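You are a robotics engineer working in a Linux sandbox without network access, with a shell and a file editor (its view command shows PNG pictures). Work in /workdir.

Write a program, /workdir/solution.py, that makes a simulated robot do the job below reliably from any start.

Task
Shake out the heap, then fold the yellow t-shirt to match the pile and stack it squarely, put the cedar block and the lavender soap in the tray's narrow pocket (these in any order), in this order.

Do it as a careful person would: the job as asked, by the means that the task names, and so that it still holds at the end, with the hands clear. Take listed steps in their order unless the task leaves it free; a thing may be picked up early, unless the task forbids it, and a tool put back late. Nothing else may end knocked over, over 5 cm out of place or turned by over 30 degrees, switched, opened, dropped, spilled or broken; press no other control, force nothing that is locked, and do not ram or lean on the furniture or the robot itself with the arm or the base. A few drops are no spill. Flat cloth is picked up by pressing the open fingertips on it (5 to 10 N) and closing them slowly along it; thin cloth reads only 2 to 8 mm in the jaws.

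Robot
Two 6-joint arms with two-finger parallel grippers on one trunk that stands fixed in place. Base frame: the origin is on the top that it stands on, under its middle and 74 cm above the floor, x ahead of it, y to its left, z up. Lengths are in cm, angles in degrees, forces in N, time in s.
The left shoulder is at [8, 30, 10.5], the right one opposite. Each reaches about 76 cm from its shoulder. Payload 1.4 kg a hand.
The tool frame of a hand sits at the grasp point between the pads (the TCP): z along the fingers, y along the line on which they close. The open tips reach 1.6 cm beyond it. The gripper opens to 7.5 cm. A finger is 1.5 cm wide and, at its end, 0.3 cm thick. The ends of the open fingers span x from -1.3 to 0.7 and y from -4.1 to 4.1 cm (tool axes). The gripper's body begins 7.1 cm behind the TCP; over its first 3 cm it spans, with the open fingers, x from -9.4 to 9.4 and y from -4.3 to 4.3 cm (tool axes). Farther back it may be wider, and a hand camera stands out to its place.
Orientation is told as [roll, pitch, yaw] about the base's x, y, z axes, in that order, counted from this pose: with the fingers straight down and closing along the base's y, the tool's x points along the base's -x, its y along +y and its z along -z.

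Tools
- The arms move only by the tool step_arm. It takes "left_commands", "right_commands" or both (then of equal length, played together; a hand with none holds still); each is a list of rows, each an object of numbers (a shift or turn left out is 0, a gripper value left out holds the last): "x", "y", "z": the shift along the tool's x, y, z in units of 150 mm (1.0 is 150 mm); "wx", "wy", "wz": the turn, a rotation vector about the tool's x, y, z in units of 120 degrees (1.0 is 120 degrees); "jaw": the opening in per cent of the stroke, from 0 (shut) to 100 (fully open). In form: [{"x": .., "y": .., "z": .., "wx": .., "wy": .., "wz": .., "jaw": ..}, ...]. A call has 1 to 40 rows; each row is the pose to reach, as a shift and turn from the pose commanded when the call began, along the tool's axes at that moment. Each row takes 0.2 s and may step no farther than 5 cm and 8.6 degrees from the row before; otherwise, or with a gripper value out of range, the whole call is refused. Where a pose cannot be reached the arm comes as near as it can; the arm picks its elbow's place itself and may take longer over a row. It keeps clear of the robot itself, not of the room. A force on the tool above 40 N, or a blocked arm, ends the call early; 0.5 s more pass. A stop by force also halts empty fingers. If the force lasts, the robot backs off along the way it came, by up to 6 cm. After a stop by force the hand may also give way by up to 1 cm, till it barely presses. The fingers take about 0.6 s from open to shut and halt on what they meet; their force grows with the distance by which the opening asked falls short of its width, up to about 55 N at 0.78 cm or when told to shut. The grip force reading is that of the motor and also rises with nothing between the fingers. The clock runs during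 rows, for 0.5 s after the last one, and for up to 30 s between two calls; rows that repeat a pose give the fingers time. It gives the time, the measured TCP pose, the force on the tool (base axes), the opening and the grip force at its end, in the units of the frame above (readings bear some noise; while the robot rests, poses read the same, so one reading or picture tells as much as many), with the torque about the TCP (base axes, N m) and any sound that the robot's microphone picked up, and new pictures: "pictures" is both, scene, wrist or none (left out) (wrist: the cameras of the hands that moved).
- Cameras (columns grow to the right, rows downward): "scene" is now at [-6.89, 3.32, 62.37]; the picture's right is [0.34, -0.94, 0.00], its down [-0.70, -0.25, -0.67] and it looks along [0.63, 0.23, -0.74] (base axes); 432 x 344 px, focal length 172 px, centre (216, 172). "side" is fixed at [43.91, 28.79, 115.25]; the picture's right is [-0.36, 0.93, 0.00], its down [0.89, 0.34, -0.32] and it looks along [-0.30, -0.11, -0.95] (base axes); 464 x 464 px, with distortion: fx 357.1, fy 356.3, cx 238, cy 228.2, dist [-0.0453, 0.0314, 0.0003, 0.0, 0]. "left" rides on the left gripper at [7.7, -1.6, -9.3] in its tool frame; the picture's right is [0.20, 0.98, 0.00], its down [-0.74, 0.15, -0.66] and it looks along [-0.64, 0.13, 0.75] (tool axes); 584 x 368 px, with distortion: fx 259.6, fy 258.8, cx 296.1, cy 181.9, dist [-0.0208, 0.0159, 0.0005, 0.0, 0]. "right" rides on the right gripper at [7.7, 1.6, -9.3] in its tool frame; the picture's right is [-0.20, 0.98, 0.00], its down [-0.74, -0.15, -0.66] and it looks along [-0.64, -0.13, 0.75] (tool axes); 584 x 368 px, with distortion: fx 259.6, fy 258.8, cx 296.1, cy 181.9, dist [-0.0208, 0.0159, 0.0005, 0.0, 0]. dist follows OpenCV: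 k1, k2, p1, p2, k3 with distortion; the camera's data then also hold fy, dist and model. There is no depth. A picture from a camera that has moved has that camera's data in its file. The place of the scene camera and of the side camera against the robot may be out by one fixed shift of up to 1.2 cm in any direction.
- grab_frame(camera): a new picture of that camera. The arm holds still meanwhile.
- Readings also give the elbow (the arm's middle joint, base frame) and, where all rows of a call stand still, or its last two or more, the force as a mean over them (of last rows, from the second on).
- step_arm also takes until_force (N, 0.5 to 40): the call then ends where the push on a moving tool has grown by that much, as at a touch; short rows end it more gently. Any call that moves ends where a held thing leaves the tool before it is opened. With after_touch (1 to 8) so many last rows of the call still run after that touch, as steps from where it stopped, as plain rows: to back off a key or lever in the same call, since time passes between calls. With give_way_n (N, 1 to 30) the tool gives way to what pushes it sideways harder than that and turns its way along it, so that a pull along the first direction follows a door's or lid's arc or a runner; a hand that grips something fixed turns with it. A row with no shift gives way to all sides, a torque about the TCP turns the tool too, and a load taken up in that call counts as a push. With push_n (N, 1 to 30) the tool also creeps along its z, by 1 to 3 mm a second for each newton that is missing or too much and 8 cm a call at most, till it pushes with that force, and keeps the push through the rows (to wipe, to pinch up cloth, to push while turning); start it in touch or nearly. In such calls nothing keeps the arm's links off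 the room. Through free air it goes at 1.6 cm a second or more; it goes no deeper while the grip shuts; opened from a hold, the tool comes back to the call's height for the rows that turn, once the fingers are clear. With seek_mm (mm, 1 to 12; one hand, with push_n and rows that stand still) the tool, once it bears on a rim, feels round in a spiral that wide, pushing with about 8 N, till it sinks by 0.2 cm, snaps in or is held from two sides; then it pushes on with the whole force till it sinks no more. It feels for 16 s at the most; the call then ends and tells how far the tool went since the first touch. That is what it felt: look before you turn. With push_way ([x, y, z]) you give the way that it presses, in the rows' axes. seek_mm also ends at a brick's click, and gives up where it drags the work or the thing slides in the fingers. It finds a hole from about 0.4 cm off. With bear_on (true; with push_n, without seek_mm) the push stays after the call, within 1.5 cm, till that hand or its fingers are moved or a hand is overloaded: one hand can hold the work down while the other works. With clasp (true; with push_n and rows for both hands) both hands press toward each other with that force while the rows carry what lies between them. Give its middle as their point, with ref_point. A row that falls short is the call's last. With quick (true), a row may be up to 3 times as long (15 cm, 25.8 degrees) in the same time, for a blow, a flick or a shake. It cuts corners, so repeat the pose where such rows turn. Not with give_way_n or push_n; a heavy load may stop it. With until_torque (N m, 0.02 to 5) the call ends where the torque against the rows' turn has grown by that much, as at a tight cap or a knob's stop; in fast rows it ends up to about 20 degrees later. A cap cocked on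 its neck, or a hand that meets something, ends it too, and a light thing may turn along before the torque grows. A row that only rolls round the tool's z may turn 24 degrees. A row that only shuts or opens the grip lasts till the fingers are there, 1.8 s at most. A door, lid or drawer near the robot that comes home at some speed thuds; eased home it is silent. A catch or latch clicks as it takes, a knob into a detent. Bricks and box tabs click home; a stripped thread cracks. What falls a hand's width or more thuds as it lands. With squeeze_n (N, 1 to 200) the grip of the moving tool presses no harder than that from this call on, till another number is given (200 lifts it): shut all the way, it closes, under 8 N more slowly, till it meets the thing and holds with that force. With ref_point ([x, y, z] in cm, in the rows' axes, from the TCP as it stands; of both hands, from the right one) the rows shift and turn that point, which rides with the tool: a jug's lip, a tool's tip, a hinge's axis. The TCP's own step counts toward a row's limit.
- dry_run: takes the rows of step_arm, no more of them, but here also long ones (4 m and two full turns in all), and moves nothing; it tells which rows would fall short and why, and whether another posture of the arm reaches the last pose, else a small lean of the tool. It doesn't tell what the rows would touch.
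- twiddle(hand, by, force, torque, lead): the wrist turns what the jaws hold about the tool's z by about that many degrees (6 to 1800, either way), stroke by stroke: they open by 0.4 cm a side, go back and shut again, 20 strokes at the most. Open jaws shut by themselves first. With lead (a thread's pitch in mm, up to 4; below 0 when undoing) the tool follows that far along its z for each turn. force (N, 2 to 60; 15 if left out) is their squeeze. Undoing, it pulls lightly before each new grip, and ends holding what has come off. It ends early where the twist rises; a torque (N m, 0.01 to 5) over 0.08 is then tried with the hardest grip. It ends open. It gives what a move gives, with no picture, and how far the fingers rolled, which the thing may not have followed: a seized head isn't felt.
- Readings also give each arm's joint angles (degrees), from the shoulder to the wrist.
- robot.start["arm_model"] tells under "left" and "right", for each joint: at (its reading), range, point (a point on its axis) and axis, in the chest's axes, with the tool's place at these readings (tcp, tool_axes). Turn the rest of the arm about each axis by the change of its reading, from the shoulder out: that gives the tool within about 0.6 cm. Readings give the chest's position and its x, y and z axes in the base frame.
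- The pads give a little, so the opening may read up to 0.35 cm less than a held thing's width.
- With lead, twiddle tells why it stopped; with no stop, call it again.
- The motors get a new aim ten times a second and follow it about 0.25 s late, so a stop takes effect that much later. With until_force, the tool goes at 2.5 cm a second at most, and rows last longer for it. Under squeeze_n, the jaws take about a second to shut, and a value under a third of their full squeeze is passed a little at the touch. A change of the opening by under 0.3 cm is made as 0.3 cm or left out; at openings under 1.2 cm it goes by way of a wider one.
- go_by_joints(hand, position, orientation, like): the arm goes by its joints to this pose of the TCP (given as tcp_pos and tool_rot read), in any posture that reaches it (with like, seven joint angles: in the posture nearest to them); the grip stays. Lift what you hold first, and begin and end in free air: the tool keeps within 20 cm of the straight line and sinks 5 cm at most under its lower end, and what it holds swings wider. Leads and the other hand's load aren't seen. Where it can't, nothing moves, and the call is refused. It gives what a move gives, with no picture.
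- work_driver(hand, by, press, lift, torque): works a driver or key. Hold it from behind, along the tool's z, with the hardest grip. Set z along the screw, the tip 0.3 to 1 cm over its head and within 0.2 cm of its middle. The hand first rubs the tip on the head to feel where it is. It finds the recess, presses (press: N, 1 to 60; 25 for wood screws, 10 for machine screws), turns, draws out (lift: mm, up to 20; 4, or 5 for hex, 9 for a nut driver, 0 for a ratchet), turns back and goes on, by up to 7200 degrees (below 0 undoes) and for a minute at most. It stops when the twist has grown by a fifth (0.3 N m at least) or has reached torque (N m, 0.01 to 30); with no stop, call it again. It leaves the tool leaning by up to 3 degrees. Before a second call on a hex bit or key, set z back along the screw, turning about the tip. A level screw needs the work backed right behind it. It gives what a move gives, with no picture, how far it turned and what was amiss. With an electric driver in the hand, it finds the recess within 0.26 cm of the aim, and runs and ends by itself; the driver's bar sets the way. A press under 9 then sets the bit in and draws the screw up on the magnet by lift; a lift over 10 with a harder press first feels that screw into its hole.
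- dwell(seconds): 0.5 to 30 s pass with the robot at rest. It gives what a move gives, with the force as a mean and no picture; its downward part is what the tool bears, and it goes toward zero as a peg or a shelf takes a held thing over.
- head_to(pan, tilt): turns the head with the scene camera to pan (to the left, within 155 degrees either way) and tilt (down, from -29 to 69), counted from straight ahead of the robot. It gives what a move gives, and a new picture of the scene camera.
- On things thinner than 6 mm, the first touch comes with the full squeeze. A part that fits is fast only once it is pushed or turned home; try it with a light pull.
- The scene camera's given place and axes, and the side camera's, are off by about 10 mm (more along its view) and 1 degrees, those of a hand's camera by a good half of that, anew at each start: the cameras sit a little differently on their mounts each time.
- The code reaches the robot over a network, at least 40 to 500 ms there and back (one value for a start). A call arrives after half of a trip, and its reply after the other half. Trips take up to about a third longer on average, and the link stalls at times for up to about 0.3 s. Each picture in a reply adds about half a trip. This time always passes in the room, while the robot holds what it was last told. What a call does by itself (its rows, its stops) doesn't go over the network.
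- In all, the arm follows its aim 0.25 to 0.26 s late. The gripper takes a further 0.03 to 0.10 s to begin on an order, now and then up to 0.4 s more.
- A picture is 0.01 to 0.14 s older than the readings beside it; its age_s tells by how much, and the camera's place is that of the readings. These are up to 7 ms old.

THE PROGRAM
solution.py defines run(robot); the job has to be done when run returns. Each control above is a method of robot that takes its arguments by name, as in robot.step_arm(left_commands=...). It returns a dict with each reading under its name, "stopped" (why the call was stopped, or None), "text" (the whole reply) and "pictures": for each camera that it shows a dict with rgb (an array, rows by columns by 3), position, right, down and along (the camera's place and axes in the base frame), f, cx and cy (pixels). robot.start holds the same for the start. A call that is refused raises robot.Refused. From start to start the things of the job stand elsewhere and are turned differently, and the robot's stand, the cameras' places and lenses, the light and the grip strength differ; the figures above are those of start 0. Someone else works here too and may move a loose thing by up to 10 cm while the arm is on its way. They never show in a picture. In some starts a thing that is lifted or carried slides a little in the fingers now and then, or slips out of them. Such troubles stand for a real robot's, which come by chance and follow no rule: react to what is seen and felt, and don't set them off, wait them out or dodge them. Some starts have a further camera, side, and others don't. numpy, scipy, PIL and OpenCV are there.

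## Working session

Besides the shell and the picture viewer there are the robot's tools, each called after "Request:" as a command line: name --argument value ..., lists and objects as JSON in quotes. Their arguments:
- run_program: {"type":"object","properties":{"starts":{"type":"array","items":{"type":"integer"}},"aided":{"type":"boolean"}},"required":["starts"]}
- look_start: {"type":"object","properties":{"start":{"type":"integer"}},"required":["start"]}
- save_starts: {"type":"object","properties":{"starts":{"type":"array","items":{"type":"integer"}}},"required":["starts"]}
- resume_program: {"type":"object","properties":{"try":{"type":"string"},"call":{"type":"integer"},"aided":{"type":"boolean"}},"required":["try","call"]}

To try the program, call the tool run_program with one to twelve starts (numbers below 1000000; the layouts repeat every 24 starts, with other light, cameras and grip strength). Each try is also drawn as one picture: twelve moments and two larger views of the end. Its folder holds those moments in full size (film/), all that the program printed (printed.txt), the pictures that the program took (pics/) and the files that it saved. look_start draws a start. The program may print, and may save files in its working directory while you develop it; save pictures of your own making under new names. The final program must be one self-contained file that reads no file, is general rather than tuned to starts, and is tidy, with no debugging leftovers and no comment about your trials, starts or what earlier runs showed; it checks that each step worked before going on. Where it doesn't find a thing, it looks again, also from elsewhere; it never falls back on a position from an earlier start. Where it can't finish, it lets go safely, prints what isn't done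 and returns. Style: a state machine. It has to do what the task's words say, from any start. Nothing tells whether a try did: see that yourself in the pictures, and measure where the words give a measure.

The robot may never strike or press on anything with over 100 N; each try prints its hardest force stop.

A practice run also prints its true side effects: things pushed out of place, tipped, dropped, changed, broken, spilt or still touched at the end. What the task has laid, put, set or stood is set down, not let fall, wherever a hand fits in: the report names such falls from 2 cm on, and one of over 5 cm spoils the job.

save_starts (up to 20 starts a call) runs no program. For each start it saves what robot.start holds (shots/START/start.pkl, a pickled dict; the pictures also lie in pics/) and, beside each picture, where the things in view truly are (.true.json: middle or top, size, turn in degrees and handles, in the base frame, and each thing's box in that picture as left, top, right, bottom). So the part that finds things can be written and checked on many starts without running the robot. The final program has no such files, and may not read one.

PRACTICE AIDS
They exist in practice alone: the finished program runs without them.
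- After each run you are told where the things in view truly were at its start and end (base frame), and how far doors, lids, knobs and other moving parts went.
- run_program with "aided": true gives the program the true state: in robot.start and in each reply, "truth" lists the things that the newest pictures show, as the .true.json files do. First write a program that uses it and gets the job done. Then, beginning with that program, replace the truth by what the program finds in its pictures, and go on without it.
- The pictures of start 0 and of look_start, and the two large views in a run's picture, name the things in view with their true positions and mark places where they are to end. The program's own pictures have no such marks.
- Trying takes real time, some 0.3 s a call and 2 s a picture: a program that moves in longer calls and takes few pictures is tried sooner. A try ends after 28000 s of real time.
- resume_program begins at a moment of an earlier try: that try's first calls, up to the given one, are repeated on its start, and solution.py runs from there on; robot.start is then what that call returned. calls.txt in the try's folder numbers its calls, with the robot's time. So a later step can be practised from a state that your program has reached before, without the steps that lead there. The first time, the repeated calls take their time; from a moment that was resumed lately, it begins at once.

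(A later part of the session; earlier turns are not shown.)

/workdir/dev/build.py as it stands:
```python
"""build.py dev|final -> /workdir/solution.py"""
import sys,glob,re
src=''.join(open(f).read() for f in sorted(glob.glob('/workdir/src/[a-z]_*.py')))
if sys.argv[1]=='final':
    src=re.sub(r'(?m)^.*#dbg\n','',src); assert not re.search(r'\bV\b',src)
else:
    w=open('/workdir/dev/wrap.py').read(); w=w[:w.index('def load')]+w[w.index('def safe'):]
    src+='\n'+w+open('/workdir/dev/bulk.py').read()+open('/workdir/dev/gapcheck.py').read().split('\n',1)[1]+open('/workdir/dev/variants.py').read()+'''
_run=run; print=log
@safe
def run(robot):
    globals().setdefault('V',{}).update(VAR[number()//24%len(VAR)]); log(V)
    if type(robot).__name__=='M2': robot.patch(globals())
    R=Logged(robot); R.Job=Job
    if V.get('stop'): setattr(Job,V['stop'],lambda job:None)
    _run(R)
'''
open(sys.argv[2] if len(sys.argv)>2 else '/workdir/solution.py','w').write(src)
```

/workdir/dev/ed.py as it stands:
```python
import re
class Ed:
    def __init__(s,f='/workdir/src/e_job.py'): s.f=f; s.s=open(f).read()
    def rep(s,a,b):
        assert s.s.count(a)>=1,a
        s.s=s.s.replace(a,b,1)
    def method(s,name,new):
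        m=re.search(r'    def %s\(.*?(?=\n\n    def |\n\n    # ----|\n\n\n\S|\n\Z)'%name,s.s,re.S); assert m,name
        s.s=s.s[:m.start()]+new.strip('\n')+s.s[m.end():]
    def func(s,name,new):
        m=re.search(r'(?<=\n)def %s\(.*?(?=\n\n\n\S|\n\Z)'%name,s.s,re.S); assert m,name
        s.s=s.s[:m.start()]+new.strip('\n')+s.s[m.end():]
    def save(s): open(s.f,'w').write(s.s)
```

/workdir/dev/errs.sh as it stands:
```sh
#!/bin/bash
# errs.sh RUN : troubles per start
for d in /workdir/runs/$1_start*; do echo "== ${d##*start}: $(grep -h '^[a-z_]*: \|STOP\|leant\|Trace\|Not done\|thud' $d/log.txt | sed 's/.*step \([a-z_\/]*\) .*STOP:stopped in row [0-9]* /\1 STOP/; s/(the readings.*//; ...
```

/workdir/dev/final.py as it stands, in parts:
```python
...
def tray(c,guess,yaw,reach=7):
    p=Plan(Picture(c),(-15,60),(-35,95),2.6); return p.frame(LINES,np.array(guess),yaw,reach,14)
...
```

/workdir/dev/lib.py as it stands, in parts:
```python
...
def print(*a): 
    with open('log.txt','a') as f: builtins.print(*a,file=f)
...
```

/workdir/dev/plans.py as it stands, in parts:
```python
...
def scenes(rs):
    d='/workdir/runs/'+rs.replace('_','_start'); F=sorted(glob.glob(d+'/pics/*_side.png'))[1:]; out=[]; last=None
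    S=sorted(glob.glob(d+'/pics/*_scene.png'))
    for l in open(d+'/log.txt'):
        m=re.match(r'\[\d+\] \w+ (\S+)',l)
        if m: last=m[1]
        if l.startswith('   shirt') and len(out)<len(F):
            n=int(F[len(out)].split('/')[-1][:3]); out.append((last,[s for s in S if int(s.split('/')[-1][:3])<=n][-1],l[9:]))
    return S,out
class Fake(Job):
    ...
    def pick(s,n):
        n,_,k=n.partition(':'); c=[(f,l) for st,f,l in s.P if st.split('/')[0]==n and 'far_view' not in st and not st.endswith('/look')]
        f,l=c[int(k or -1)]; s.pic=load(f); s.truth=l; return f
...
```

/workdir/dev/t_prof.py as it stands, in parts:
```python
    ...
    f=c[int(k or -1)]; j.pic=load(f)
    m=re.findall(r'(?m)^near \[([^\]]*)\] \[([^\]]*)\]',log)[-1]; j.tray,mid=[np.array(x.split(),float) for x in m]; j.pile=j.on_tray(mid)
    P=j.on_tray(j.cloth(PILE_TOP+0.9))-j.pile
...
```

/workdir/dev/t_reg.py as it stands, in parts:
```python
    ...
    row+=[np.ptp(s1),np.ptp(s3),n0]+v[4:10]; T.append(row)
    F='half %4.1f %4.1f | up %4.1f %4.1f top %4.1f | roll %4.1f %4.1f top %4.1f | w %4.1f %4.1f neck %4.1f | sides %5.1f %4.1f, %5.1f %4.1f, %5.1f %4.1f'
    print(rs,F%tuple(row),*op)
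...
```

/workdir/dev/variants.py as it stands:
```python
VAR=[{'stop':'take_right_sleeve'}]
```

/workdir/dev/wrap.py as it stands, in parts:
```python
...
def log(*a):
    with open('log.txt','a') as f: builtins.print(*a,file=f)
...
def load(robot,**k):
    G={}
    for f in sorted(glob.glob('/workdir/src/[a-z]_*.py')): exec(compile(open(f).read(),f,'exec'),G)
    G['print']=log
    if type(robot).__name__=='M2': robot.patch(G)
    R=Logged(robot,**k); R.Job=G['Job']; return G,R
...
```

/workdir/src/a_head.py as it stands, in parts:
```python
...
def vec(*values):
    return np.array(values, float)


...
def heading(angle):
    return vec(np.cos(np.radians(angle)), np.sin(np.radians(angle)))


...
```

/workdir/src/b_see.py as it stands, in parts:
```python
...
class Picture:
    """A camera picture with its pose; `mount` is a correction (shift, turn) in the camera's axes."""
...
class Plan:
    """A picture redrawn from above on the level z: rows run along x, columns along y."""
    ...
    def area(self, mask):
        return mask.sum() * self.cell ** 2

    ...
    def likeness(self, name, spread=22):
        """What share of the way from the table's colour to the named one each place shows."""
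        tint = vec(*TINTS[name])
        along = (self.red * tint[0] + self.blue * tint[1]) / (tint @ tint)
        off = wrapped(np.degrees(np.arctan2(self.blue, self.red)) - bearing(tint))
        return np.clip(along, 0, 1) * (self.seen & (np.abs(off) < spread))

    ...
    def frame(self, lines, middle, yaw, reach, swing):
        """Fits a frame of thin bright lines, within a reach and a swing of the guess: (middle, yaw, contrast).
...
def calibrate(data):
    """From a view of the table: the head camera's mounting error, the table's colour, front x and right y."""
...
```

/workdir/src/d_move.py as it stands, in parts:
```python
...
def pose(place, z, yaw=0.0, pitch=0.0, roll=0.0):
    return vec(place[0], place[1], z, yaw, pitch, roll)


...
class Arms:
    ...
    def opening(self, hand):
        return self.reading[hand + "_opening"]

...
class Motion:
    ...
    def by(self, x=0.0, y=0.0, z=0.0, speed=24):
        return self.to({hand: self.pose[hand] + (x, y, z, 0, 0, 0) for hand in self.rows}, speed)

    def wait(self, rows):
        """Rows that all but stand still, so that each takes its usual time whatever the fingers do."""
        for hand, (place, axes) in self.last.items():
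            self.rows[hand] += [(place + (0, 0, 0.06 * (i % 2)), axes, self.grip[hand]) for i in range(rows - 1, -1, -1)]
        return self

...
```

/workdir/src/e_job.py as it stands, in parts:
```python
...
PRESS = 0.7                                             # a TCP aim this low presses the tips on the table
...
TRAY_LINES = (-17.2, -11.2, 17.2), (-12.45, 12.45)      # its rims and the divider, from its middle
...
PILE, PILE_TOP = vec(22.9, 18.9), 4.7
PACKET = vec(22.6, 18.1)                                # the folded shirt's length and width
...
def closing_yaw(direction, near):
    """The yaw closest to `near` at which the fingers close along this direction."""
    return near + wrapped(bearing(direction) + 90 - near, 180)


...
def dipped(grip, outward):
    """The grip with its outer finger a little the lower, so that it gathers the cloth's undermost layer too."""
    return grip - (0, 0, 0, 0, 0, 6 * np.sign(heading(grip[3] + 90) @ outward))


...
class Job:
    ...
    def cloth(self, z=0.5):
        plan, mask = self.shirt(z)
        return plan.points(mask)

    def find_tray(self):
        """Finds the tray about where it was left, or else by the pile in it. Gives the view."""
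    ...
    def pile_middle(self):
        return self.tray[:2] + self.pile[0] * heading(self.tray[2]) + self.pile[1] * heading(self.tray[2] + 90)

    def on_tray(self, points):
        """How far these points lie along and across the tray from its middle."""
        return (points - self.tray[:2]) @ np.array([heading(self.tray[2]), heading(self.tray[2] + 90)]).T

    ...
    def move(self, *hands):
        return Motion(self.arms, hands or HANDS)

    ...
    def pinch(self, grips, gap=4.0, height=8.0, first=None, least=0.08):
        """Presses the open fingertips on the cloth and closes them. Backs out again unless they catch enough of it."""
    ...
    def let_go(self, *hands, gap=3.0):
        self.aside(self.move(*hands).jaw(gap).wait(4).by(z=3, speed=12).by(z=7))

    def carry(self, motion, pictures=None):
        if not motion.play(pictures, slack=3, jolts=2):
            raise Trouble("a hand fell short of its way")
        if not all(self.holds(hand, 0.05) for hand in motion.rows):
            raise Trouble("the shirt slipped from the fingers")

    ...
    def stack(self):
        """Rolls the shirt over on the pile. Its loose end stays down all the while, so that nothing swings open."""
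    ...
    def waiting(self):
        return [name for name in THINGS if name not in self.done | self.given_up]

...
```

View /workdir/out/a.png

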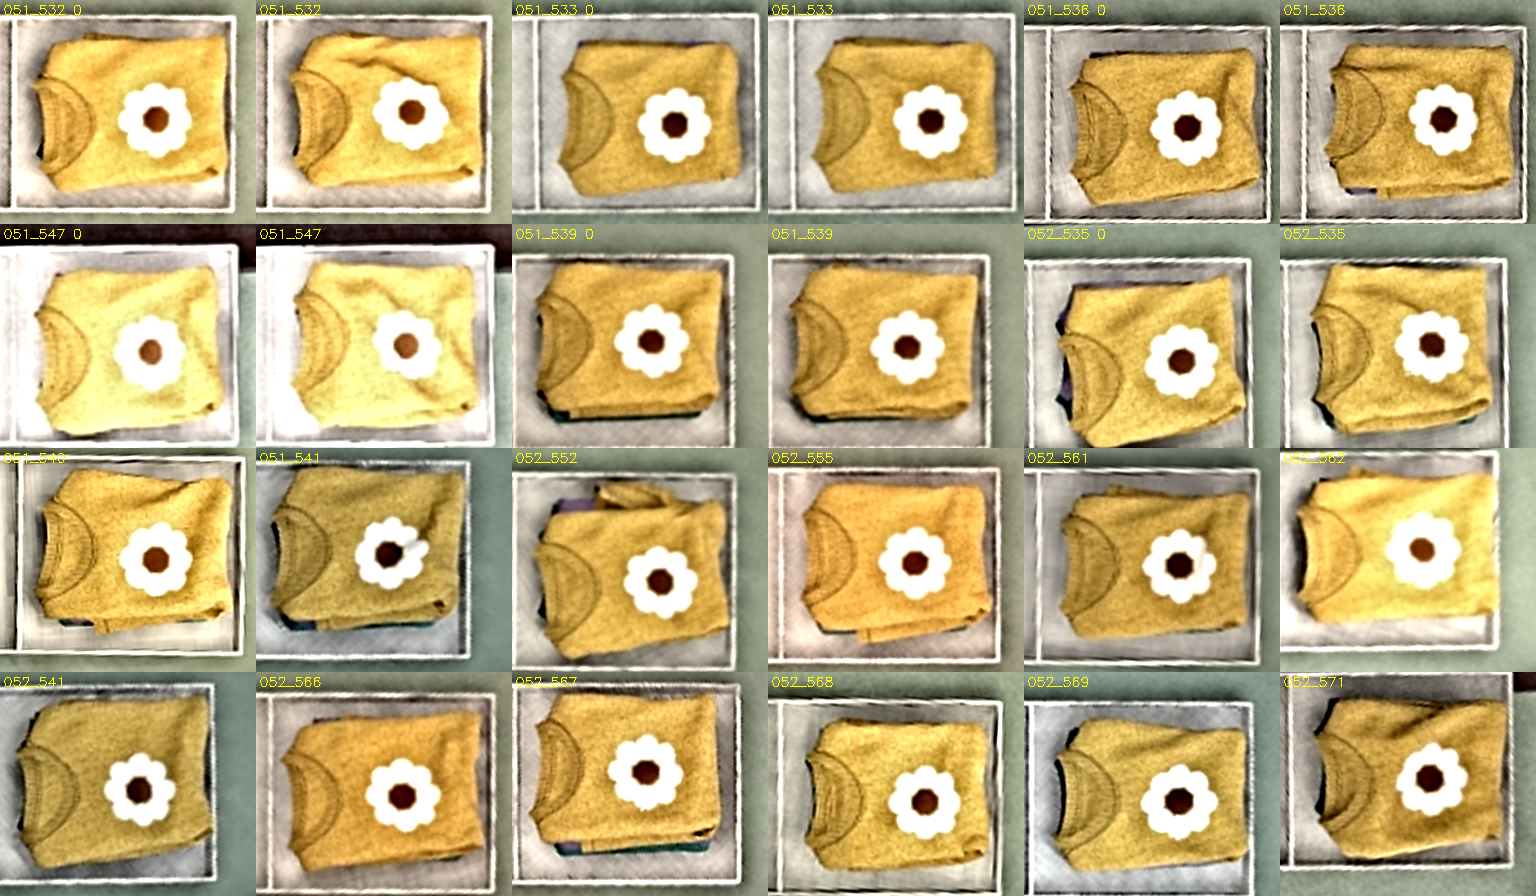

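```bash
cd /workdir/dev; cat > t_bare.py <<'E'
from plans import *
def meas(P):
    sides=lambda at,r: np.quantile(P[np.abs(P[:,0]-at)<r,1],(.005,.995))
    c=np.quantile(P[:,0],.003); body=sides(c+7,2)
    return 'collar %5.1f skew %4.1f | '%(c,body.mean()+.2)+' | '.join('%4.1f %4.1f'%tuple(np.abs(body)-np.abs(sides(c+d,.5))-(.5,.2)) for d in(2.8,3.3,3.8))
for d in sorted(glob.glob('/workdir/runs/04[68]_*')+glob.glob('/workdir/runs/05[012]_*')):
    rs=d.split('/')[-1].replace('_start','_')
    try:
        j=Fake(rs); log=open(d+'/log.txt').read()
        j.pic=load([f for st,f,l in j.P if st.split('/')[0]=='stack' and 'far_view' not in st and not st.endswith('/look')][-1])
        m=re.findall(r'(?m)^near \[([^\]]*)\] \[([^\]]*)\]',log)[-1]; j.tray,mid=[np.array(x.split(),float) for x in m]; j.pile=j.on_tray(mid)
        print(rs,meas(j.on_tray(j.cloth(PILE_TOP+0.9))-j.pile))
    except Exception as e: pass
for d in sorted(glob.glob('/workdir/runs/053_*')):
    F=sorted(glob.glob(d+'/pics/*_scene.png')); j=Fake.__new__(Fake); j.mount,j.tint,j.front,j.right=calibrate(load(F[1])); j.pile=vec(3.3,0)
    for f in F[::-1]:
        j.pic=load(f)
        if abs(j.pic['along'][1])>0.1: continue
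        p=Plan(Picture(j.pic,j.mount),(-4,55),(-35,48),2.6,j.tint)
        if p.area(p.likeness('shirt')[p.y<15]>0.5)>200: t=p.frame(TRAY_LINES,vec(28,-5),-94,5,14); break
    j.tray=np.r_[t.middle,t.yaw]; print(d[-8:],meas(j.on_tray(j.cloth(PILE_TOP+0.9))-j.pile))
E
python3 t_bare.py
```

```text
046_432 collar -10.1 skew -1.1 | -0.3  0.8 | -0.6  0.2 | -0.5 -0.1
046_436 collar -10.9 skew -0.1 |  0.5  0.6 |  0.7  0.0 |  0.8 -0.1
046_438 collar -11.3 skew  0.3 | -0.8  0.8 | -0.5  0.3 | -0.4  0.2
046_441 collar  -9.8 skew -0.2 |  1.8  0.9 |  2.1  0.3 |  2.2 -0.2
046_445 collar -11.0 skew  1.0 | -0.9  0.9 | -0.9  0.5 | -0.7  0.3
046_457 collar -11.1 skew  0.3 |  2.3  1.5 |  2.1  0.7 |  0.5  0.1
046_459 collar -11.1 skew  1.3 |  0.4  2.8 |  0.4  1.5 |  0.2  0.9
046_461 collar -11.5 skew  1.1 |  0.1  1.7 |  0.1  1.1 | -0.3  0.6
046_463 collar -11.3 skew  0.7 |  0.3  0.9 |  0.3  0.4 |  0.6  0.1
046_467 collar -11.8 skew  1.4 |  0.8  1.7 |  0.8  0.9 |  0.8  0.6
046_475 collar -10.8 skew  0.0 |  0.7  1.5 |  0.6  0.7 |  0.1  0.4
048_482 collar -11.3 skew  1.1 | -1.5  1.1 | -1.1  0.8 | -0.8  0.4
048_488 collar -10.8 skew -0.0 | -0.3  0.8 | -0.2  0.6 | -0.3  0.4
048_490 collar -11.6 skew -0.1 |  1.8  0.2 |  2.0  0.1 |  2.0 -0.1
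048_492 collar -10.0 skew -0.2 | -1.2  0.3 | -1.2  0.2 | -0.9  0.0
048_494 collar -11.5 skew  0.2 |  0.3  0.4 |  0.3  0.2 |  0.3 -0.0
048_497 collar -11.8 skew -0.4 | -0.6  1.0 | -0.6  0.7 | -0.6  0.6
048_506 collar -10.1 skew -1.9 |  0.3  1.1 |  0.2  0.4 |  0.2 -0.2
048_519 collar -11.4 skew  0.3 |  0.5  1.1 |  0.9  0.6 |  1.0  0.3
048_520 collar -10.8 skew  0.3 | -0.7 -0.0 | -0.5 -0.3 | -0.3 -0.3
048_524 collar -10.7 skew  0.4 | -0.6  0.2 | -0.5 -0.1 | -0.5 -0.1
050_490 collar  -9.9 skew -1.4 |  0.7 -0.7 |  0.5 -0.8 |  0.7 -0.9
050_506 collar -10.8 skew -1.2 |  0.4  0.3 |  0.2  0.0 | -0.1  0.0
050_513 collar  -9.8 skew -0.6 |  2.0  0.7 |  2.0  0.6 |  2.0  0.1
050_519 collar -11.5 skew  1.0 |  0.9  1.4 |  1.2  0.9 |  1.2  0.4
050_523 collar -11.4 skew -0.4 |  0.6  0.4 |  0.7  0.1 |  0.9 -0.1
050_528 collar -10.7 skew -0.2 |  1.6  0.6 |  1.7  0.4 |  0.3  0.1
050_529 collar  -9.8 skew -0.2 | -0.7  0.2 | -0.8  0.0 | -0.6 -0.1
050_530 collar -10.0 skew -1.1 | -0.9  1.0 | -0.9  1.0 | -0.8  1.0
050_531 collar -10.4 skew -1.5 |  1.3  0.4 |  1.4  0.2 |  1.4  0.1
050_534 collar -11.9 skew -1.2 | -1.3  0.8 | -1.1  0.7 | -1.1  0.4
050_547 collar -10.0 skew -2.3 |  0.9  0.4 |  0.4  0.3 | -0.1  0.2
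051_530 collar -10.4 skew -0.1 | -1.1  1.0 | -1.1  0.4 | -1.1 -0.0
051_532 collar -11.3 skew -0.5 | -1.2  0.4 | -1.2  0.2 | -1.0 -0.1
051_533 collar -10.7 skew -0.7 | -1.0  0.5 | -1.0  0.1 | -0.9 -0.2
051_534 collar -11.7 skew -0.7 | -0.4  0.9 | -0.7  0.6 | -0.9  0.5
051_536 collar -10.5 skew -0.6 | -0.7  1.0 | -0.7  0.7 | -0.4  0.6
051_539 collar -11.0 skew  0.6 |  0.6  0.2 |  0.1 -0.1 | -0.2 -0.2
051_540 collar -11.6 skew -0.4 |  1.5  1.1 |  1.8  0.7 |  2.1  0.4
051_541 collar -11.2 skew  0.3 |  1.1  0.5 |  1.1  0.4 |  1.1  0.1
051_547 collar -11.0 skew -1.1 | -0.4  0.5 | -0.7  0.3 | -0.8  0.1
051_554 collar -11.7 skew  0.7 | -1.4  0.3 | -1.3  0.0 | -1.0  0.0
051_571 collar -11.3 skew -0.2 | -0.8  1.5 | -0.8  1.2 | -0.6  1.1
052_535 collar -10.2 skew -2.4 |  0.1  0.1 | -0.4 -0.1 | -0.6 -0.1
052_541 collar -10.8 skew -1.0 | -1.2  0.5 | -1.1  0.4 | -0.9  0.2
052_552 collar -11.1 skew -0.8 | -1.1  2.7 | -1.4  2.5 | -1.5  2.4
052_553 collar -10.7 skew -0.8 | -1.1  0.4 | -1.1  0.2 | -0.9  0.0
052_555 collar -11.1 skew -0.4 |  1.6  0.6 |  1.6  0.2 |  1.6  0.1
052_561 collar -11.0 skew  0.7 | -1.5  1.1 | -1.3  0.8 | -1.3  0.8
052_562 collar -11.5 skew  0.0 | -0.8  0.9 | -0.6  0.6 | -0.6  0.6
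052_566 collar -11.6 skew -0.9 | -1.0  1.0 | -0.9  0.6 | -0.7  0.5
052_567 collar -11.3 skew  0.4 |  0.8  0.7 |  0.8  0.3 |  1.0 -0.0
052_568 collar -10.3 skew  0.1 |  0.1  0.1 |  0.2 -0.0 |  0.2 -0.2
052_569 collar -10.9 skew  0.9 | -0.8  0.8 | -0.7  0.6 | -0.5  0.3
052_571 collar -10.7 skew  0.3 | -1.1  0.5 | -1.3  0.1 | -1.3 -0.1
tart2018 collar -11.1 skew -0.2 | -0.1  0.4 | -0.6  0.2 | -0.8  0.2
tart2020 collar -10.6 skew  0.2 |  0.4 -0.1 |  0.4 -0.3 |  0.5 -0.3
tart2021 collar -10.7 skew  0.3 | -0.4  0.2 | -0.4  0.1 | -0.1 -0.1
tart2022 collar -10.6 skew  0.2 | -1.0  0.5 | -1.1  0.3 | -1.1  0.2
tart2024 collar -10.8 skew  0.9 |  1.5  0.5 |  1.7  0.3 |  1.7  0.1
tart2027 collar -11.5 skew -0.2 |  0.7  0.2 |  1.0  0.2 |  1.2 -0.1
tart2028 collar  -9.9 skew -0.1 | -1.0  0.1 | -0.7 -0.0 | -0.6 -0.2
tart2034 collar -11.2 skew  0.4 | -1.2  0.6 | -1.3  0.4 | -1.3  0.4
tart2036 collar -10.6 skew  0.1 |  0.9  0.1 |  0.9 -0.2 |  1.0 -0.2
tart2037 collar -11.5 skew  0.7 | -1.1  0.9 | -1.0  0.6 | -0.8  0.4
tart2038 collar -10.8 skew  0.1 | -1.3  0.8 | -1.5  0.6 | -1.5  0.6
tart2039 collar -10.8 skew -0.1 | -1.3  0.9 | -1.2  0.6 | -1.2  0.3
```

```bash
cd /workdir/dev; python3 - <<'E'
from ed import Ed
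e=Ed()
e.method('check_stack','''
    def check_stack(self):
        """Measures the stack. Draws its collar's end across if that leaves the hem's end uncovered or lies off to one side."""
        self.find_tray()
        points = self.on_tray(self.cloth(PILE_TOP + 0.9)) - self.pile
        sides = lambda at, reach: np.quantile(points[np.abs(points[:, 0] - at) < reach, 1], (0.005, 0.995))
        along, across = points.T  #dbg
        ends = lambda values: np.quantile(values, (0.003, 0.997)).round(1) if len(values) else None  #dbg
        print("square", ends(along), ends(across), [ends(across[np.abs(along - at) < 1.5]) for at in (-7, 0, 7)], [ends(along[np.abs(across - at) < 1]) for at in (-6, 0, 6)])  #dbg
        bounds = np.quantile(points, (0.003, 0.997), axis=0)
        off, collar = np.abs(bounds - np.outer((-0.5, 0.5), PILE)).max(), bounds[0, 0]
        if off < 6 and self.visits["check_stack"] <= 3:
            shoulders, body = sides(collar + 3.5, 0.5), sides(collar + 6.5, 2)
            bare, skew = np.abs(body) - np.abs(shoulders) - 0.4, body.mean() + 0.2
            print("skew", skew, "bare", bare)  #dbg
            if bare.max() > 1.2:
                return self.nudge(collar + 3.2, shoulders[bare.argmax()], bare.max() - 0.4)
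            if abs(skew) > (1.1 if self.visits["check_stack"] == 1 else 1.8):
                return self.nudge(collar + 6.5, body[int(skew < 0)], abs(skew))
        print("The shirt's edges lie within %.1f cm of the pile's." % off)
        if off <= 2.5:
            self.done.add("shirt")
        return "return_tray"

    def nudge(self, along, across, distance):
        """Pinches the stacked shirt's side edge at this place from the pile's middle and draws it so far outward."""
        out = np.sign(across) * heading(self.tray[2] + 90)
        place = self.pile_middle() + along * heading(self.tray[2]) + (abs(across) - 1.1) * out
        self.pinch({"left": dipped(pose(place, PILE_TOP + PRESS - 0.3, closing_yaw(out, -75)), out)}, 4.0, 6)
        self.carry(self.move("left").by(z=2).by(*distance * out, speed=5).wait(1))
        self.let_go("left")
        return "check_stack"
''')
e.rep('''        aloft = [hand for hand in hands if self.arms.opening(hand) < 1
''','''        aloft = [hand for hand in hands if 0.03 < self.arms.opening(hand) < 1
''')
e.rep('''self.waiting()[:1] if failures >= 4 else ()''','''self.waiting()[:1] if failures >= 5 else ()''')
e.rep('''        line, ear = collar + PACKET[0] - 0.7, 2.6
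''','''        drift += V.get("drift", 0)  #dbg
        line, ear = collar + PACKET[0] - 0.7, 2.6
''')
e.save()
E
echo "VAR=[{'drift':-1.5},{'drift':1.8}]" > variants.py; python3 build.py dev; cd ..; FRONT=36.9 python3 dev/mock2.py 0; grep 'Trace\|^skew\|^[a-z_]*: \|Not done' /tmp/mock_start0/log.txt
```

```text
mock time 314.2
Not done: the shirt is not in its place.
```

Request:
run_program --starts '[625,627,629,631,633,636,639,641,650,656,662,667]' --aided true

```text
start 625: the program ran to its end; ended at 422 s after 173 calls; force stops 0; side effects: none; picture: runs/055_start625/film.png
truly, at the start (base frame, cm): yellow t-shirt middle [36.9, 11.7, 3.2], its own corners (two of the hem, then the upper outer ends) [[44.7, 10.2, 0.1], [37.5, 11.2, 0.1], [34.5, 22.4, 0.1], [40.4, 2.9, 0.1]], the middle of its top edge [29.3, 15.9, 0.5], 20% lying open; cedar block middle [36.6, -17.8, 1.0], turned 92.0 degrees; tray's narrow pocket top [16.3, 63.0, 0.4], turned 90.0 degrees; lavender soap middle [26.5, -16.6, 1.0], turned 67.0 degrees; folded t-shirt middle [33.9, 63.2, 3.6], turned 91.0 degrees; folded t-shirt middle [33.1, 63.1, 1.5], turned 89.0 degrees; drawer tray middle [30.5, 63.0, 1.3], turned 90.0 degrees
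truly, at the end (base frame, cm): yellow t-shirt middle [37.0, 62.4, 5.9], its own corners (two of the hem, then the upper outer ends) [[28.8, 61.7, 5.3], [26.6, 67.3, 5.5], [35.9, 58.6, 5.6], [34.3, 67.4, 6.5]], the middle of its top edge [26.0, 63.3, 5.0], 28% lying open; cedar block middle [17.9, 66.8, 1.5], turned 87.0 degrees; tray's narrow pocket top [17.6, 63.2, 0.4], turned 88.0 degrees; lavender soap middle [17.2, 59.2, 1.5], turned 89.0 degrees

start 627: the program ran to its end; ended at 459 s after 213 calls; force stops 0; side effects: none; picture: runs/055_start627/film.png
truly, at the start (base frame, cm): yellow t-shirt middle [37.3, 10.1, 3.2], its own corners (two of the hem, then the upper outer ends) [[45.1, 11.1, 0.1], [38.0, 9.7, 0.1], [31.6, 19.5, 0.1], [43.3, 2.8, 0.1]], the middle of its top edge [28.7, 11.7, 0.5], 20% lying open; cedar block middle [38.6, -17.5, 1.0], turned 89.0 degrees; tray's narrow pocket top [13.2, 63.1, 0.4], turned 92.0 degrees; lavender soap middle [28.6, -15.5, 1.0], turned 103.0 degrees; folded t-shirt middle [30.7, 64.0, 3.6], turned 93.0 degrees; folded t-shirt middle [29.7, 63.7, 1.5], turned 91.0 degrees; drawer tray middle [27.4, 63.6, 1.3], turned 92.0 degrees
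truly, at the end (base frame, cm): yellow t-shirt middle [32.6, 63.5, 5.6], its own corners (two of the hem, then the upper outer ends) [[29.6, 53.0, 2.8], [25.9, 70.8, 5.1], [28.5, 60.6, 5.3], [25.5, 68.6, 6.0]], the middle of its top edge [20.2, 64.9, 4.6], 31% lying open; cedar block middle [13.9, 67.5, 1.5], turned -90.0 degrees; tray's narrow pocket top [14.3, 63.7, 0.4], turned 90.0 degrees; lavender soap middle [13.9, 59.6, 1.5], turned -89.0 degrees

start 629: the program ran to its end; ended at 495 s after 199 calls; force stops 0; side effects: none; picture: runs/055_start629/film.png
truly, at the start (base frame, cm): yellow t-shirt middle [22.5, 1.1, 3.2], its own corners (two of the hem, then the upper outer ends) [[30.4, 0.5, 0.1], [23.1, 0.7, 0.1], [18.8, 11.5, 0.1], [26.9, -7.2, 0.1]], the middle of its top edge [14.5, 4.4, 0.5], 21% lying open; cedar block middle [33.6, -22.3, 1.0], turned 118.0 degrees; tray's narrow pocket top [10.7, 58.2, 0.4], turned 91.0 degrees; lavender soap middle [22.1, -19.7, 1.0], turned 118.0 degrees; folded t-shirt middle [28.3, 58.6, 3.6], turned 91.0 degrees; folded t-shirt middle [27.5, 58.4, 1.5], turned 90.0 degrees; drawer tray middle [24.9, 58.4, 1.3], turned 91.0 degrees
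truly, at the end (base frame, cm): yellow t-shirt middle [30.0, 59.3, 6.0], its own corners (two of the hem, then the upper outer ends) [[22.3, 59.3, 5.9], [22.3, 64.1, 5.4], [25.8, 55.7, 5.6], [24.9, 65.8, 6.3]], the middle of its top edge [18.2, 60.8, 4.4], 28% lying open; cedar block middle [12.0, 63.0, 1.5], turned -93.0 degrees; tray's narrow pocket top [12.1, 59.2, 0.4], turned 87.0 degrees; lavender soap middle [11.5, 55.1, 1.5], turned -92.0 degrees

start 631: the program ran to its end; ended at 476 s after 191 calls; force stops 0; side effects: none; picture: runs/055_start631/film.png
truly, at the start (base frame, cm): yellow t-shirt middle [19.6, 3.9, 3.2], its own corners (two of the hem, then the upper outer ends) [[27.5, 3.1, 0.1], [20.3, 3.5, 0.1], [16.4, 14.5, 0.1], [23.8, -4.6, 0.1]], the middle of its top edge [11.8, 7.6, 0.5], 21% lying open; cedar block middle [34.1, -22.0, 1.0], turned 88.0 degrees; tray's narrow pocket top [11.3, 58.0, 0.4], turned 90.0 degrees; lavender soap middle [20.8, -22.2, 1.0], turned 81.0 degrees; folded t-shirt middle [28.9, 58.2, 3.6], turned 91.0 degrees; folded t-shirt middle [28.1, 58.1, 1.5], turned 89.0 degrees; drawer tray middle [25.5, 58.0, 1.3], turned 90.0 degrees
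truly, at the end (base frame, cm): yellow t-shirt middle [30.5, 57.7, 5.9], its own corners (two of the hem, then the upper outer ends) [[24.6, 53.5, 5.3], [22.8, 63.0, 5.4], [27.1, 53.3, 6.3], [25.0, 62.5, 6.8]], the middle of its top edge [18.1, 57.8, 3.5], 30% lying open; cedar block middle [12.5, 62.7, 1.5], turned 87.0 degrees; tray's narrow pocket top [12.5, 58.9, 0.4], turned 87.0 degrees; lavender soap middle [12.2, 54.8, 1.5], turned 88.0 degrees

start 633: the program ran to its end; ended at 467 s after 197 calls; force stops 0; side effects: none; picture: runs/055_start633/film.png
truly, at the start (base frame, cm): yellow t-shirt middle [33.5, 8.4, 3.2], its own corners (two of the hem, then the upper outer ends) [[41.4, 7.8, 0.1], [34.1, 8.0, 0.1], [29.9, 18.8, 0.1], [37.9, 0.1, 0.1]], the middle of its top edge [25.5, 11.8, 0.5], 21% lying open; cedar block middle [39.7, -13.0, 1.0], turned 90.0 degrees; tray's narrow pocket top [16.3, 63.0, 0.4], turned 90.0 degrees; lavender soap middle [27.1, -13.1, 1.0], turned 85.0 degrees; folded t-shirt middle [33.9, 63.2, 3.6], turned 91.0 degrees; folded t-shirt middle [33.1, 63.1, 1.5], turned 89.0 degrees; drawer tray middle [30.5, 63.0, 1.3], turned 90.0 degrees
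truly, at the end (base frame, cm): yellow t-shirt middle [35.9, 61.8, 5.9], its own corners (two of the hem, then the upper outer ends) [[29.4, 57.2, 5.5], [27.5, 68.0, 5.2], [33.6, 56.6, 5.6], [31.2, 64.8, 6.9]], the middle of its top edge [23.4, 60.6, 4.6], 29% lying open; cedar block middle [17.9, 67.4, 1.5], turned -94.0 degrees; tray's narrow pocket top [17.7, 64.0, 0.4], turned 87.0 degrees; lavender soap middle [17.4, 59.9, 1.5], turned 87.0 degrees

start 636: the program ran to its end; ended at 464 s after 197 calls; force stops 0; side effects: none; picture: runs/055_start636/film.png
truly, at the start (base frame, cm): yellow t-shirt middle [28.9, -11.4, 3.2], its own corners (two of the hem, then the upper outer ends) [[36.4, -13.8, 0.1], [29.4, -11.9, 0.1], [27.9, -0.4, 0.1], [31.2, -20.5, 0.1]], the middle of its top edge [21.9, -6.2, 0.5], 20% lying open; cedar block middle [39.6, -33.1, 1.0], turned 76.0 degrees; tray's narrow pocket top [15.8, 44.0, 0.4], turned 89.0 degrees; lavender soap middle [28.3, -35.6, 1.0], turned 84.0 degrees; folded t-shirt middle [33.3, 44.0, 3.6], turned 90.0 degrees; folded t-shirt middle [32.6, 43.9, 1.5], turned 88.0 degrees; drawer tray middle [30.0, 43.8, 1.3], turned 89.0 degrees
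truly, at the end (base frame, cm): yellow t-shirt middle [35.3, 43.1, 6.0], its own corners (two of the hem, then the upper outer ends) [[30.2, 39.3, 5.2], [27.8, 49.7, 5.6], [31.1, 40.6, 5.2], [29.0, 47.1, 6.7]], the middle of its top edge [23.1, 41.6, 4.8], 29% lying open; cedar block middle [16.4, 52.9, 1.5], turned 87.0 degrees; tray's narrow pocket top [16.5, 44.5, 0.4], turned 87.0 degrees; lavender soap middle [16.1, 45.3, 1.5], turned 86.0 degrees

start 639: the program ran to its end; ended at 390 s after 181 calls; force stops 0; side effects: none; picture: runs/055_start639/film.png
truly, at the start (base frame, cm): yellow t-shirt middle [22.7, 6.5, 3.2], its own corners (two of the hem, then the upper outer ends) [[30.5, 8.0, 0.1], [23.4, 6.3, 0.1], [16.5, 15.7, 0.1], [29.2, -0.4, 0.1]], the middle of its top edge [14.1, 7.7, 0.5], 20% lying open; cedar block middle [32.8, -21.9, 1.0], turned 98.0 degrees; tray's narrow pocket top [10.1, 57.9, 0.4], turned 91.0 degrees; lavender soap middle [21.1, -23.1, 1.0], turned 94.0 degrees; folded t-shirt middle [27.7, 58.3, 3.6], turned 91.0 degrees; folded t-shirt middle [26.9, 58.1, 1.5], turned 90.0 degrees; drawer tray middle [24.3, 58.0, 1.3], turned 91.0 degrees
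truly, at the end (base frame, cm): yellow t-shirt middle [29.5, 58.0, 5.9], its own corners (two of the hem, then the upper outer ends) [[21.4, 54.6, 4.9], [21.5, 62.2, 5.3], [27.2, 53.6, 5.5], [23.9, 62.5, 6.0]], the middle of its top edge [17.1, 57.5, 4.4], 28% lying open; cedar block middle [11.4, 62.8, 1.5], turned -92.0 degrees; tray's narrow pocket top [11.5, 59.0, 0.4], turned 88.0 degrees; lavender soap middle [11.2, 55.2, 1.5], turned 88.0 degrees

start 641: the program ran to its end; ended at 442 s after 178 calls; force stops 0; side effects: none; picture: runs/055_start641/film.png
truly, at the start (base frame, cm): yellow t-shirt middle [25.6, 12.6, 3.2], its own corners (two of the hem, then the upper outer ends) [[32.9, 15.8, 0.1], [26.4, 12.5, 0.1], [17.6, 20.2, 0.1], [33.4, 7.3, 0.1]], the middle of its top edge [17.0, 11.9, 0.5], 20% lying open; cedar block middle [37.2, -17.1, 1.0], turned 110.0 degrees; tray's narrow pocket top [13.0, 64.5, 0.4], turned 88.0 degrees; lavender soap middle [29.3, -15.1, 1.0], turned 108.0 degrees; folded t-shirt middle [30.6, 64.0, 3.6], turned 88.0 degrees; folded t-shirt middle [29.9, 64.0, 1.5], turned 87.0 degrees; drawer tray middle [27.2, 63.9, 1.3], turned 88.0 degrees
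truly, at the end (base frame, cm): yellow t-shirt middle [33.1, 63.9, 5.8], its own corners (two of the hem, then the upper outer ends) [[24.8, 59.2, 5.0], [25.4, 67.9, 5.5], [28.9, 60.4, 5.3], [28.3, 69.6, 6.8]], the middle of its top edge [20.8, 63.6, 4.8], 30% lying open; cedar block middle [14.7, 69.8, 1.5], turned -95.0 degrees; tray's narrow pocket top [14.5, 65.8, 0.4], turned 86.0 degrees; lavender soap middle [13.6, 62.0, 1.5], turned -93.0 degrees

start 650: the program ran to its end; ended at 526 s after 232 calls; force stops 0; side effects: none; picture: runs/055_start650/film.png
truly, at the start (base frame, cm): yellow t-shirt middle [13.9, 5.1, 3.2], its own corners (two of the hem, then the upper outer ends) [[21.8, 5.5, 0.1], [14.6, 4.7, 0.1], [9.0, 15.0, 0.1], [19.3, -2.7, 0.1]], the middle of its top edge [5.5, 7.4, 0.5], 20% lying open; cedar block middle [23.2, -14.5, 1.0], turned 89.0 degrees; tray's narrow pocket top [1.3, 63.0, 0.4], turned 90.0 degrees; lavender soap middle [13.6, -18.6, 1.0], turned 63.0 degrees; folded t-shirt middle [18.9, 63.2, 3.6], turned 91.0 degrees; folded t-shirt middle [18.1, 63.1, 1.5], turned 89.0 degrees; drawer tray middle [15.5, 63.0, 1.3], turned 90.0 degrees
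truly, at the end (base frame, cm): yellow t-shirt middle [21.0, 63.1, 5.9], its own corners (two of the hem, then the upper outer ends) [[13.1, 57.2, 5.1], [15.2, 71.6, 5.2], [16.6, 58.8, 5.2], [16.6, 65.5, 6.1]], the middle of its top edge [8.8, 61.6, 4.8], 30% lying open; cedar block middle [1.8, 67.4, 1.5], turned 88.0 degrees; tray's narrow pocket top [2.0, 63.7, 0.4], turned 88.0 degrees; lavender soap middle [0.9, 59.9, 1.5], turned -91.0 degrees

start 656: the program ran to its end; ended at 421 s after 206 calls; force stops 0; side effects: none; picture: runs/055_start656/film.png
truly, at the start (base frame, cm): yellow t-shirt middle [35.0, -0.3, 3.2], its own corners (two of the hem, then the upper outer ends) [[43.0, -0.5, 0.1], [35.7, -0.7, 0.1], [31.0, 10.0, 0.1], [39.8, -8.4, 0.1]], the middle of its top edge [26.9, 2.7, 0.5], 20% lying open; cedar block middle [36.6, -24.4, 1.0], turned 73.0 degrees; tray's narrow pocket top [13.3, 53.0, 0.4], turned 90.0 degrees; lavender soap middle [28.6, -26.4, 1.0], turned 76.0 degrees; folded t-shirt middle [30.9, 53.3, 3.6], turned 91.0 degrees; folded t-shirt middle [30.1, 53.1, 1.5], turned 89.0 degrees; drawer tray middle [27.5, 53.1, 1.3], turned 90.0 degrees
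truly, at the end (base frame, cm): yellow t-shirt middle [33.0, 53.8, 5.9], its own corners (two of the hem, then the upper outer ends) [[27.9, 52.0, 5.2], [26.5, 61.9, 5.1], [28.8, 48.1, 6.6], [26.4, 60.3, 5.6]], the middle of its top edge [20.6, 55.1, 4.7], 28% lying open; cedar block middle [14.2, 58.1, 1.5], turned -93.0 degrees; tray's narrow pocket top [14.8, 54.0, 0.4], turned 88.0 degrees; lavender soap middle [14.0, 50.6, 1.5], turned 89.0 degrees

start 662: the program ran to its end; ended at 418 s after 189 calls; force stops 0; side effects: none; picture: runs/055_start662/film.png
truly, at the start (base frame, cm): yellow t-shirt middle [30.9, -0.4, 3.2], its own corners (two of the hem, then the upper outer ends) [[38.8, -1.1, 0.1], [31.5, -0.8, 0.1], [27.4, 10.1, 0.1], [35.2, -8.8, 0.1]], the middle of its top edge [22.9, 3.1, 0.5], 21% lying open; cedar block middle [36.5, -26.5, 1.0], turned 94.0 degrees; tray's narrow pocket top [12.5, 54.1, 0.4], turned 89.0 degrees; lavender soap middle [26.8, -27.1, 1.0], turned 84.0 degrees; folded t-shirt middle [30.1, 54.1, 3.6], turned 90.0 degrees; folded t-shirt middle [29.3, 54.0, 1.5], turned 88.0 degrees; drawer tray middle [26.7, 53.9, 1.3], turned 89.0 degrees
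truly, at the end (base frame, cm): yellow t-shirt middle [32.1, 52.8, 5.8], its own corners (two of the hem, then the upper outer ends) [[22.9, 52.8, 5.3], [23.4, 58.7, 5.3], [28.8, 47.2, 5.7], [27.7, 57.2, 6.4]], the middle of its top edge [20.5, 51.4, 4.8], 27% lying open; cedar block middle [12.8, 57.3, 1.5], turned 86.0 degrees; tray's narrow pocket top [13.0, 53.7, 0.4], turned 88.0 degrees; lavender soap middle [12.4, 49.7, 1.5], turned 86.0 degrees

start 667: the program ran to its end; ended at 553 s after 249 calls; force stops 0; side effects: none; picture: runs/055_start667/film.png
truly, at the start (base frame, cm): yellow t-shirt middle [18.6, 9.1, 3.2], its own corners (two of the hem, then the upper outer ends) [[26.3, 11.1, 0.1], [19.3, 8.9, 0.1], [11.8, 17.8, 0.1], [25.5, 2.7, 0.1]], the middle of its top edge [9.9, 9.7, 0.5], 21% lying open; cedar block middle [22.8, -15.7, 1.0], turned 73.0 degrees; tray's narrow pocket top [1.3, 63.0, 0.4], turned 90.0 degrees; lavender soap middle [14.6, -17.6, 1.0], turned 84.0 degrees; folded t-shirt middle [18.9, 63.2, 3.6], turned 91.0 degrees; folded t-shirt middle [18.1, 63.1, 1.5], turned 89.0 degrees; drawer tray middle [15.5, 63.0, 1.3], turned 90.0 degrees
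truly, at the end (base frame, cm): yellow t-shirt middle [21.4, 63.6, 6.0], its own corners (two of the hem, then the upper outer ends) [[14.3, 64.2, 5.4], [15.6, 70.6, 5.3], [17.2, 60.7, 6.4], [15.9, 64.9, 6.3]], the middle of its top edge [9.5, 62.2, 4.8], 30% lying open; cedar block middle [2.2, 68.1, 1.5], turned 84.0 degrees; tray's narrow pocket top [2.6, 64.5, 0.4], turned 86.0 degrees; lavender soap middle [1.4, 60.2, 1.5], turned -94.0 degrees
```

```bash
cd /workdir/dev; ./errs.sh 055; for d in ../runs/055_*; do echo "${d##*start}: $(grep -h '^skew\|^The shirt' $d/log.txt | sed -E 's/([0-9]\.[0-9])[0-9]+/\1/g; s/The shirt.s edges lie within//; s/cm of the pile.s.//' | tr '\n' '|')"; done; grep -h '^shows' ../runs/055_*/log.txt | python3 -c "
import sys,re,ast,numpy as np
D=[]
for l in sys.stdin:
    m=re.match(r'shows (\w+) \[([^\]]*)\] (.*)',l); p=np.array(m[2].split(),float); s=ast.literal_eval(m[3])
    if not s or s[0][0]>2.2 or np.linalg.norm(p-s[0][1])>1.0: print(l.strip()[:130])
    else: D.append(np.linalg.norm(p-s[0][1]))
print(len(D),np.mean(D))"
```

```text
== 625: 
== 627: stow/bring STOP(left hand): the held thing left the tool|stow: a thing slipped from the left hand|Not done: the shirt is not in its place.|
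== 629: 2 hand_over: the block does not show between the fingers|
== 631: clear_area/put/bring STOP(right hand): the held thing left the tool|clear_area: a thing slipped from the right hand|draw_in: the fingers caught too little cloth|
== 633: clear_area: the block does not show between the fingers|Not done: the shirt is not in its place.|
== 636: 2 draw_up: the fingers caught too little cloth|stack: the fingers caught too little cloth|
== 639: 
== 641: Not done: the shirt is not in its place.|
== 650: stow: the block did not go into the pocket|
== 656: stow/bring STOP(left hand): the held thing left the tool|stow: a thing slipped from the left hand|
== 662: clear_area: the block does not show between the fingers|hand_over: the fingers missed the block|
== 667: fold_far: the fingers caught too little cloth|2 hand_over: the block does not show between the fingers|stow: the soap does not show between the fingers|Not done: the shirt is not in its place.|
625: skew -0.5 bare [-0.3  -0.2]| 1.9 |
627: skew -1.9 bare [0.2 0.4]|skew -0.8 bare [ 3.4 -1.0]|skew -1.8 bare [ 0.9 -0.3]| 3.5 |
629: skew 1.0 bare [ 0.5 -0.2  ]| 0.9 |
631: skew -0.9 bare [ 0.0 -0.0]| 1.7 |
633: skew -0.4 bare [ 2.7 -0.3]|skew -1.1 bare [2.0 0.5]|skew -1.8 bare [1.2 0.5]| 2.8 |
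636: skew -0.8 bare [ 1.3 -0.2]|skew -1.0 bare [0.9 0.2 ]| 2.1 |
639: skew 0.0 bare [ 1.7  -0.0]|skew -0.4 bare [ 1.3 -0.0]|skew -0.7 bare [ 0.2 -0.0]| 1.0 |
641: skew -0.9 bare [ 2.0  -0.5]|skew -1.6 bare [ 0.9 -0.1]| 2.6 |
650: skew -1.9 bare [1.3 2.2 ]|skew -1.0 bare [0.8 0.2 ]| 1.9 |
656: skew -1.0 bare [-1.0  2.5]|skew 0.7 bare [-0.3  0.4]| 0.6 |
662: skew -0.5 bare [-1.0 -0.0 ]| 1.4 |
667: skew -0.9 bare [-0.1  1.0]| 2.6 |
shows block [ 40.4 -34.5] [(3.6, [42.8, -34.6], 164), (7.7, [45.9, -20.9], 86)]
shows block [ 40.4 -34.5] [(3.2, [42.8, -34.2], 62), (7.6, [45.9, -20.8], 86)]
shows soap [11.8 54.6] [(1.5, [12.8, 54.9], 86)]
shows block [ 39.6 -13. ] []
shows soap [16. 45.] [(1.4, [16.8, 45.7], 84)]
shows soap [11.  54.9] [(1.3, [12.0, 54.8], 82)]
shows block [14.4 69.5] [(1.1, [15.6, 69.3], 80)]
shows block [ 32.5 -32.5] [(2.5, [33.7, -32.6], 66)]
shows block [ 1.5 67.1] [(0.7, [2.5, 67.5], 88)]
shows block [ 36.3 -26.5] [(3.1, [35.0, -32.3], 176)]
shows block [ 32.8 -32.7] [(6.1, [32.3, -33.3], 28)]
shows block [ 32.9 -32.7] [(3.5, [33.3, -32.9], 54)]
shows block [ 2.4 67.9] [(1.2, [3.6, 68.1], 82)]
shows soap [28.   3.4] [(0.9, [27.4, -2.8], 86)]
90 0.31231772886801235
```

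```bash
cd /workdir/dev; rm -f ../out/a.png; A=""; for s in 625 627 629 631 633 636 639 641 650 656 662 667; do A="$A 055_$s:0 055_$s"; done; python3 t_prof.py $A > /tmp/prof.txt; tail -3 /tmp/prof.txt
```

```text
           far    8.3   8.6   8.7   9.2  10.2   9.9   9.9   9.7   9.5   9.7   9.8   9.9   9.9
055_667  near -10.5 -12.2 -12.9 -12.1 -11.5 -11.0 -10.0  -9.5  -9.1  -8.6  -8.2  -8.2  -8.2
          far    8.3   8.6   8.7   9.2  10.2   9.9   9.9   9.7   9.5   9.7   9.8   9.9   9.9
```

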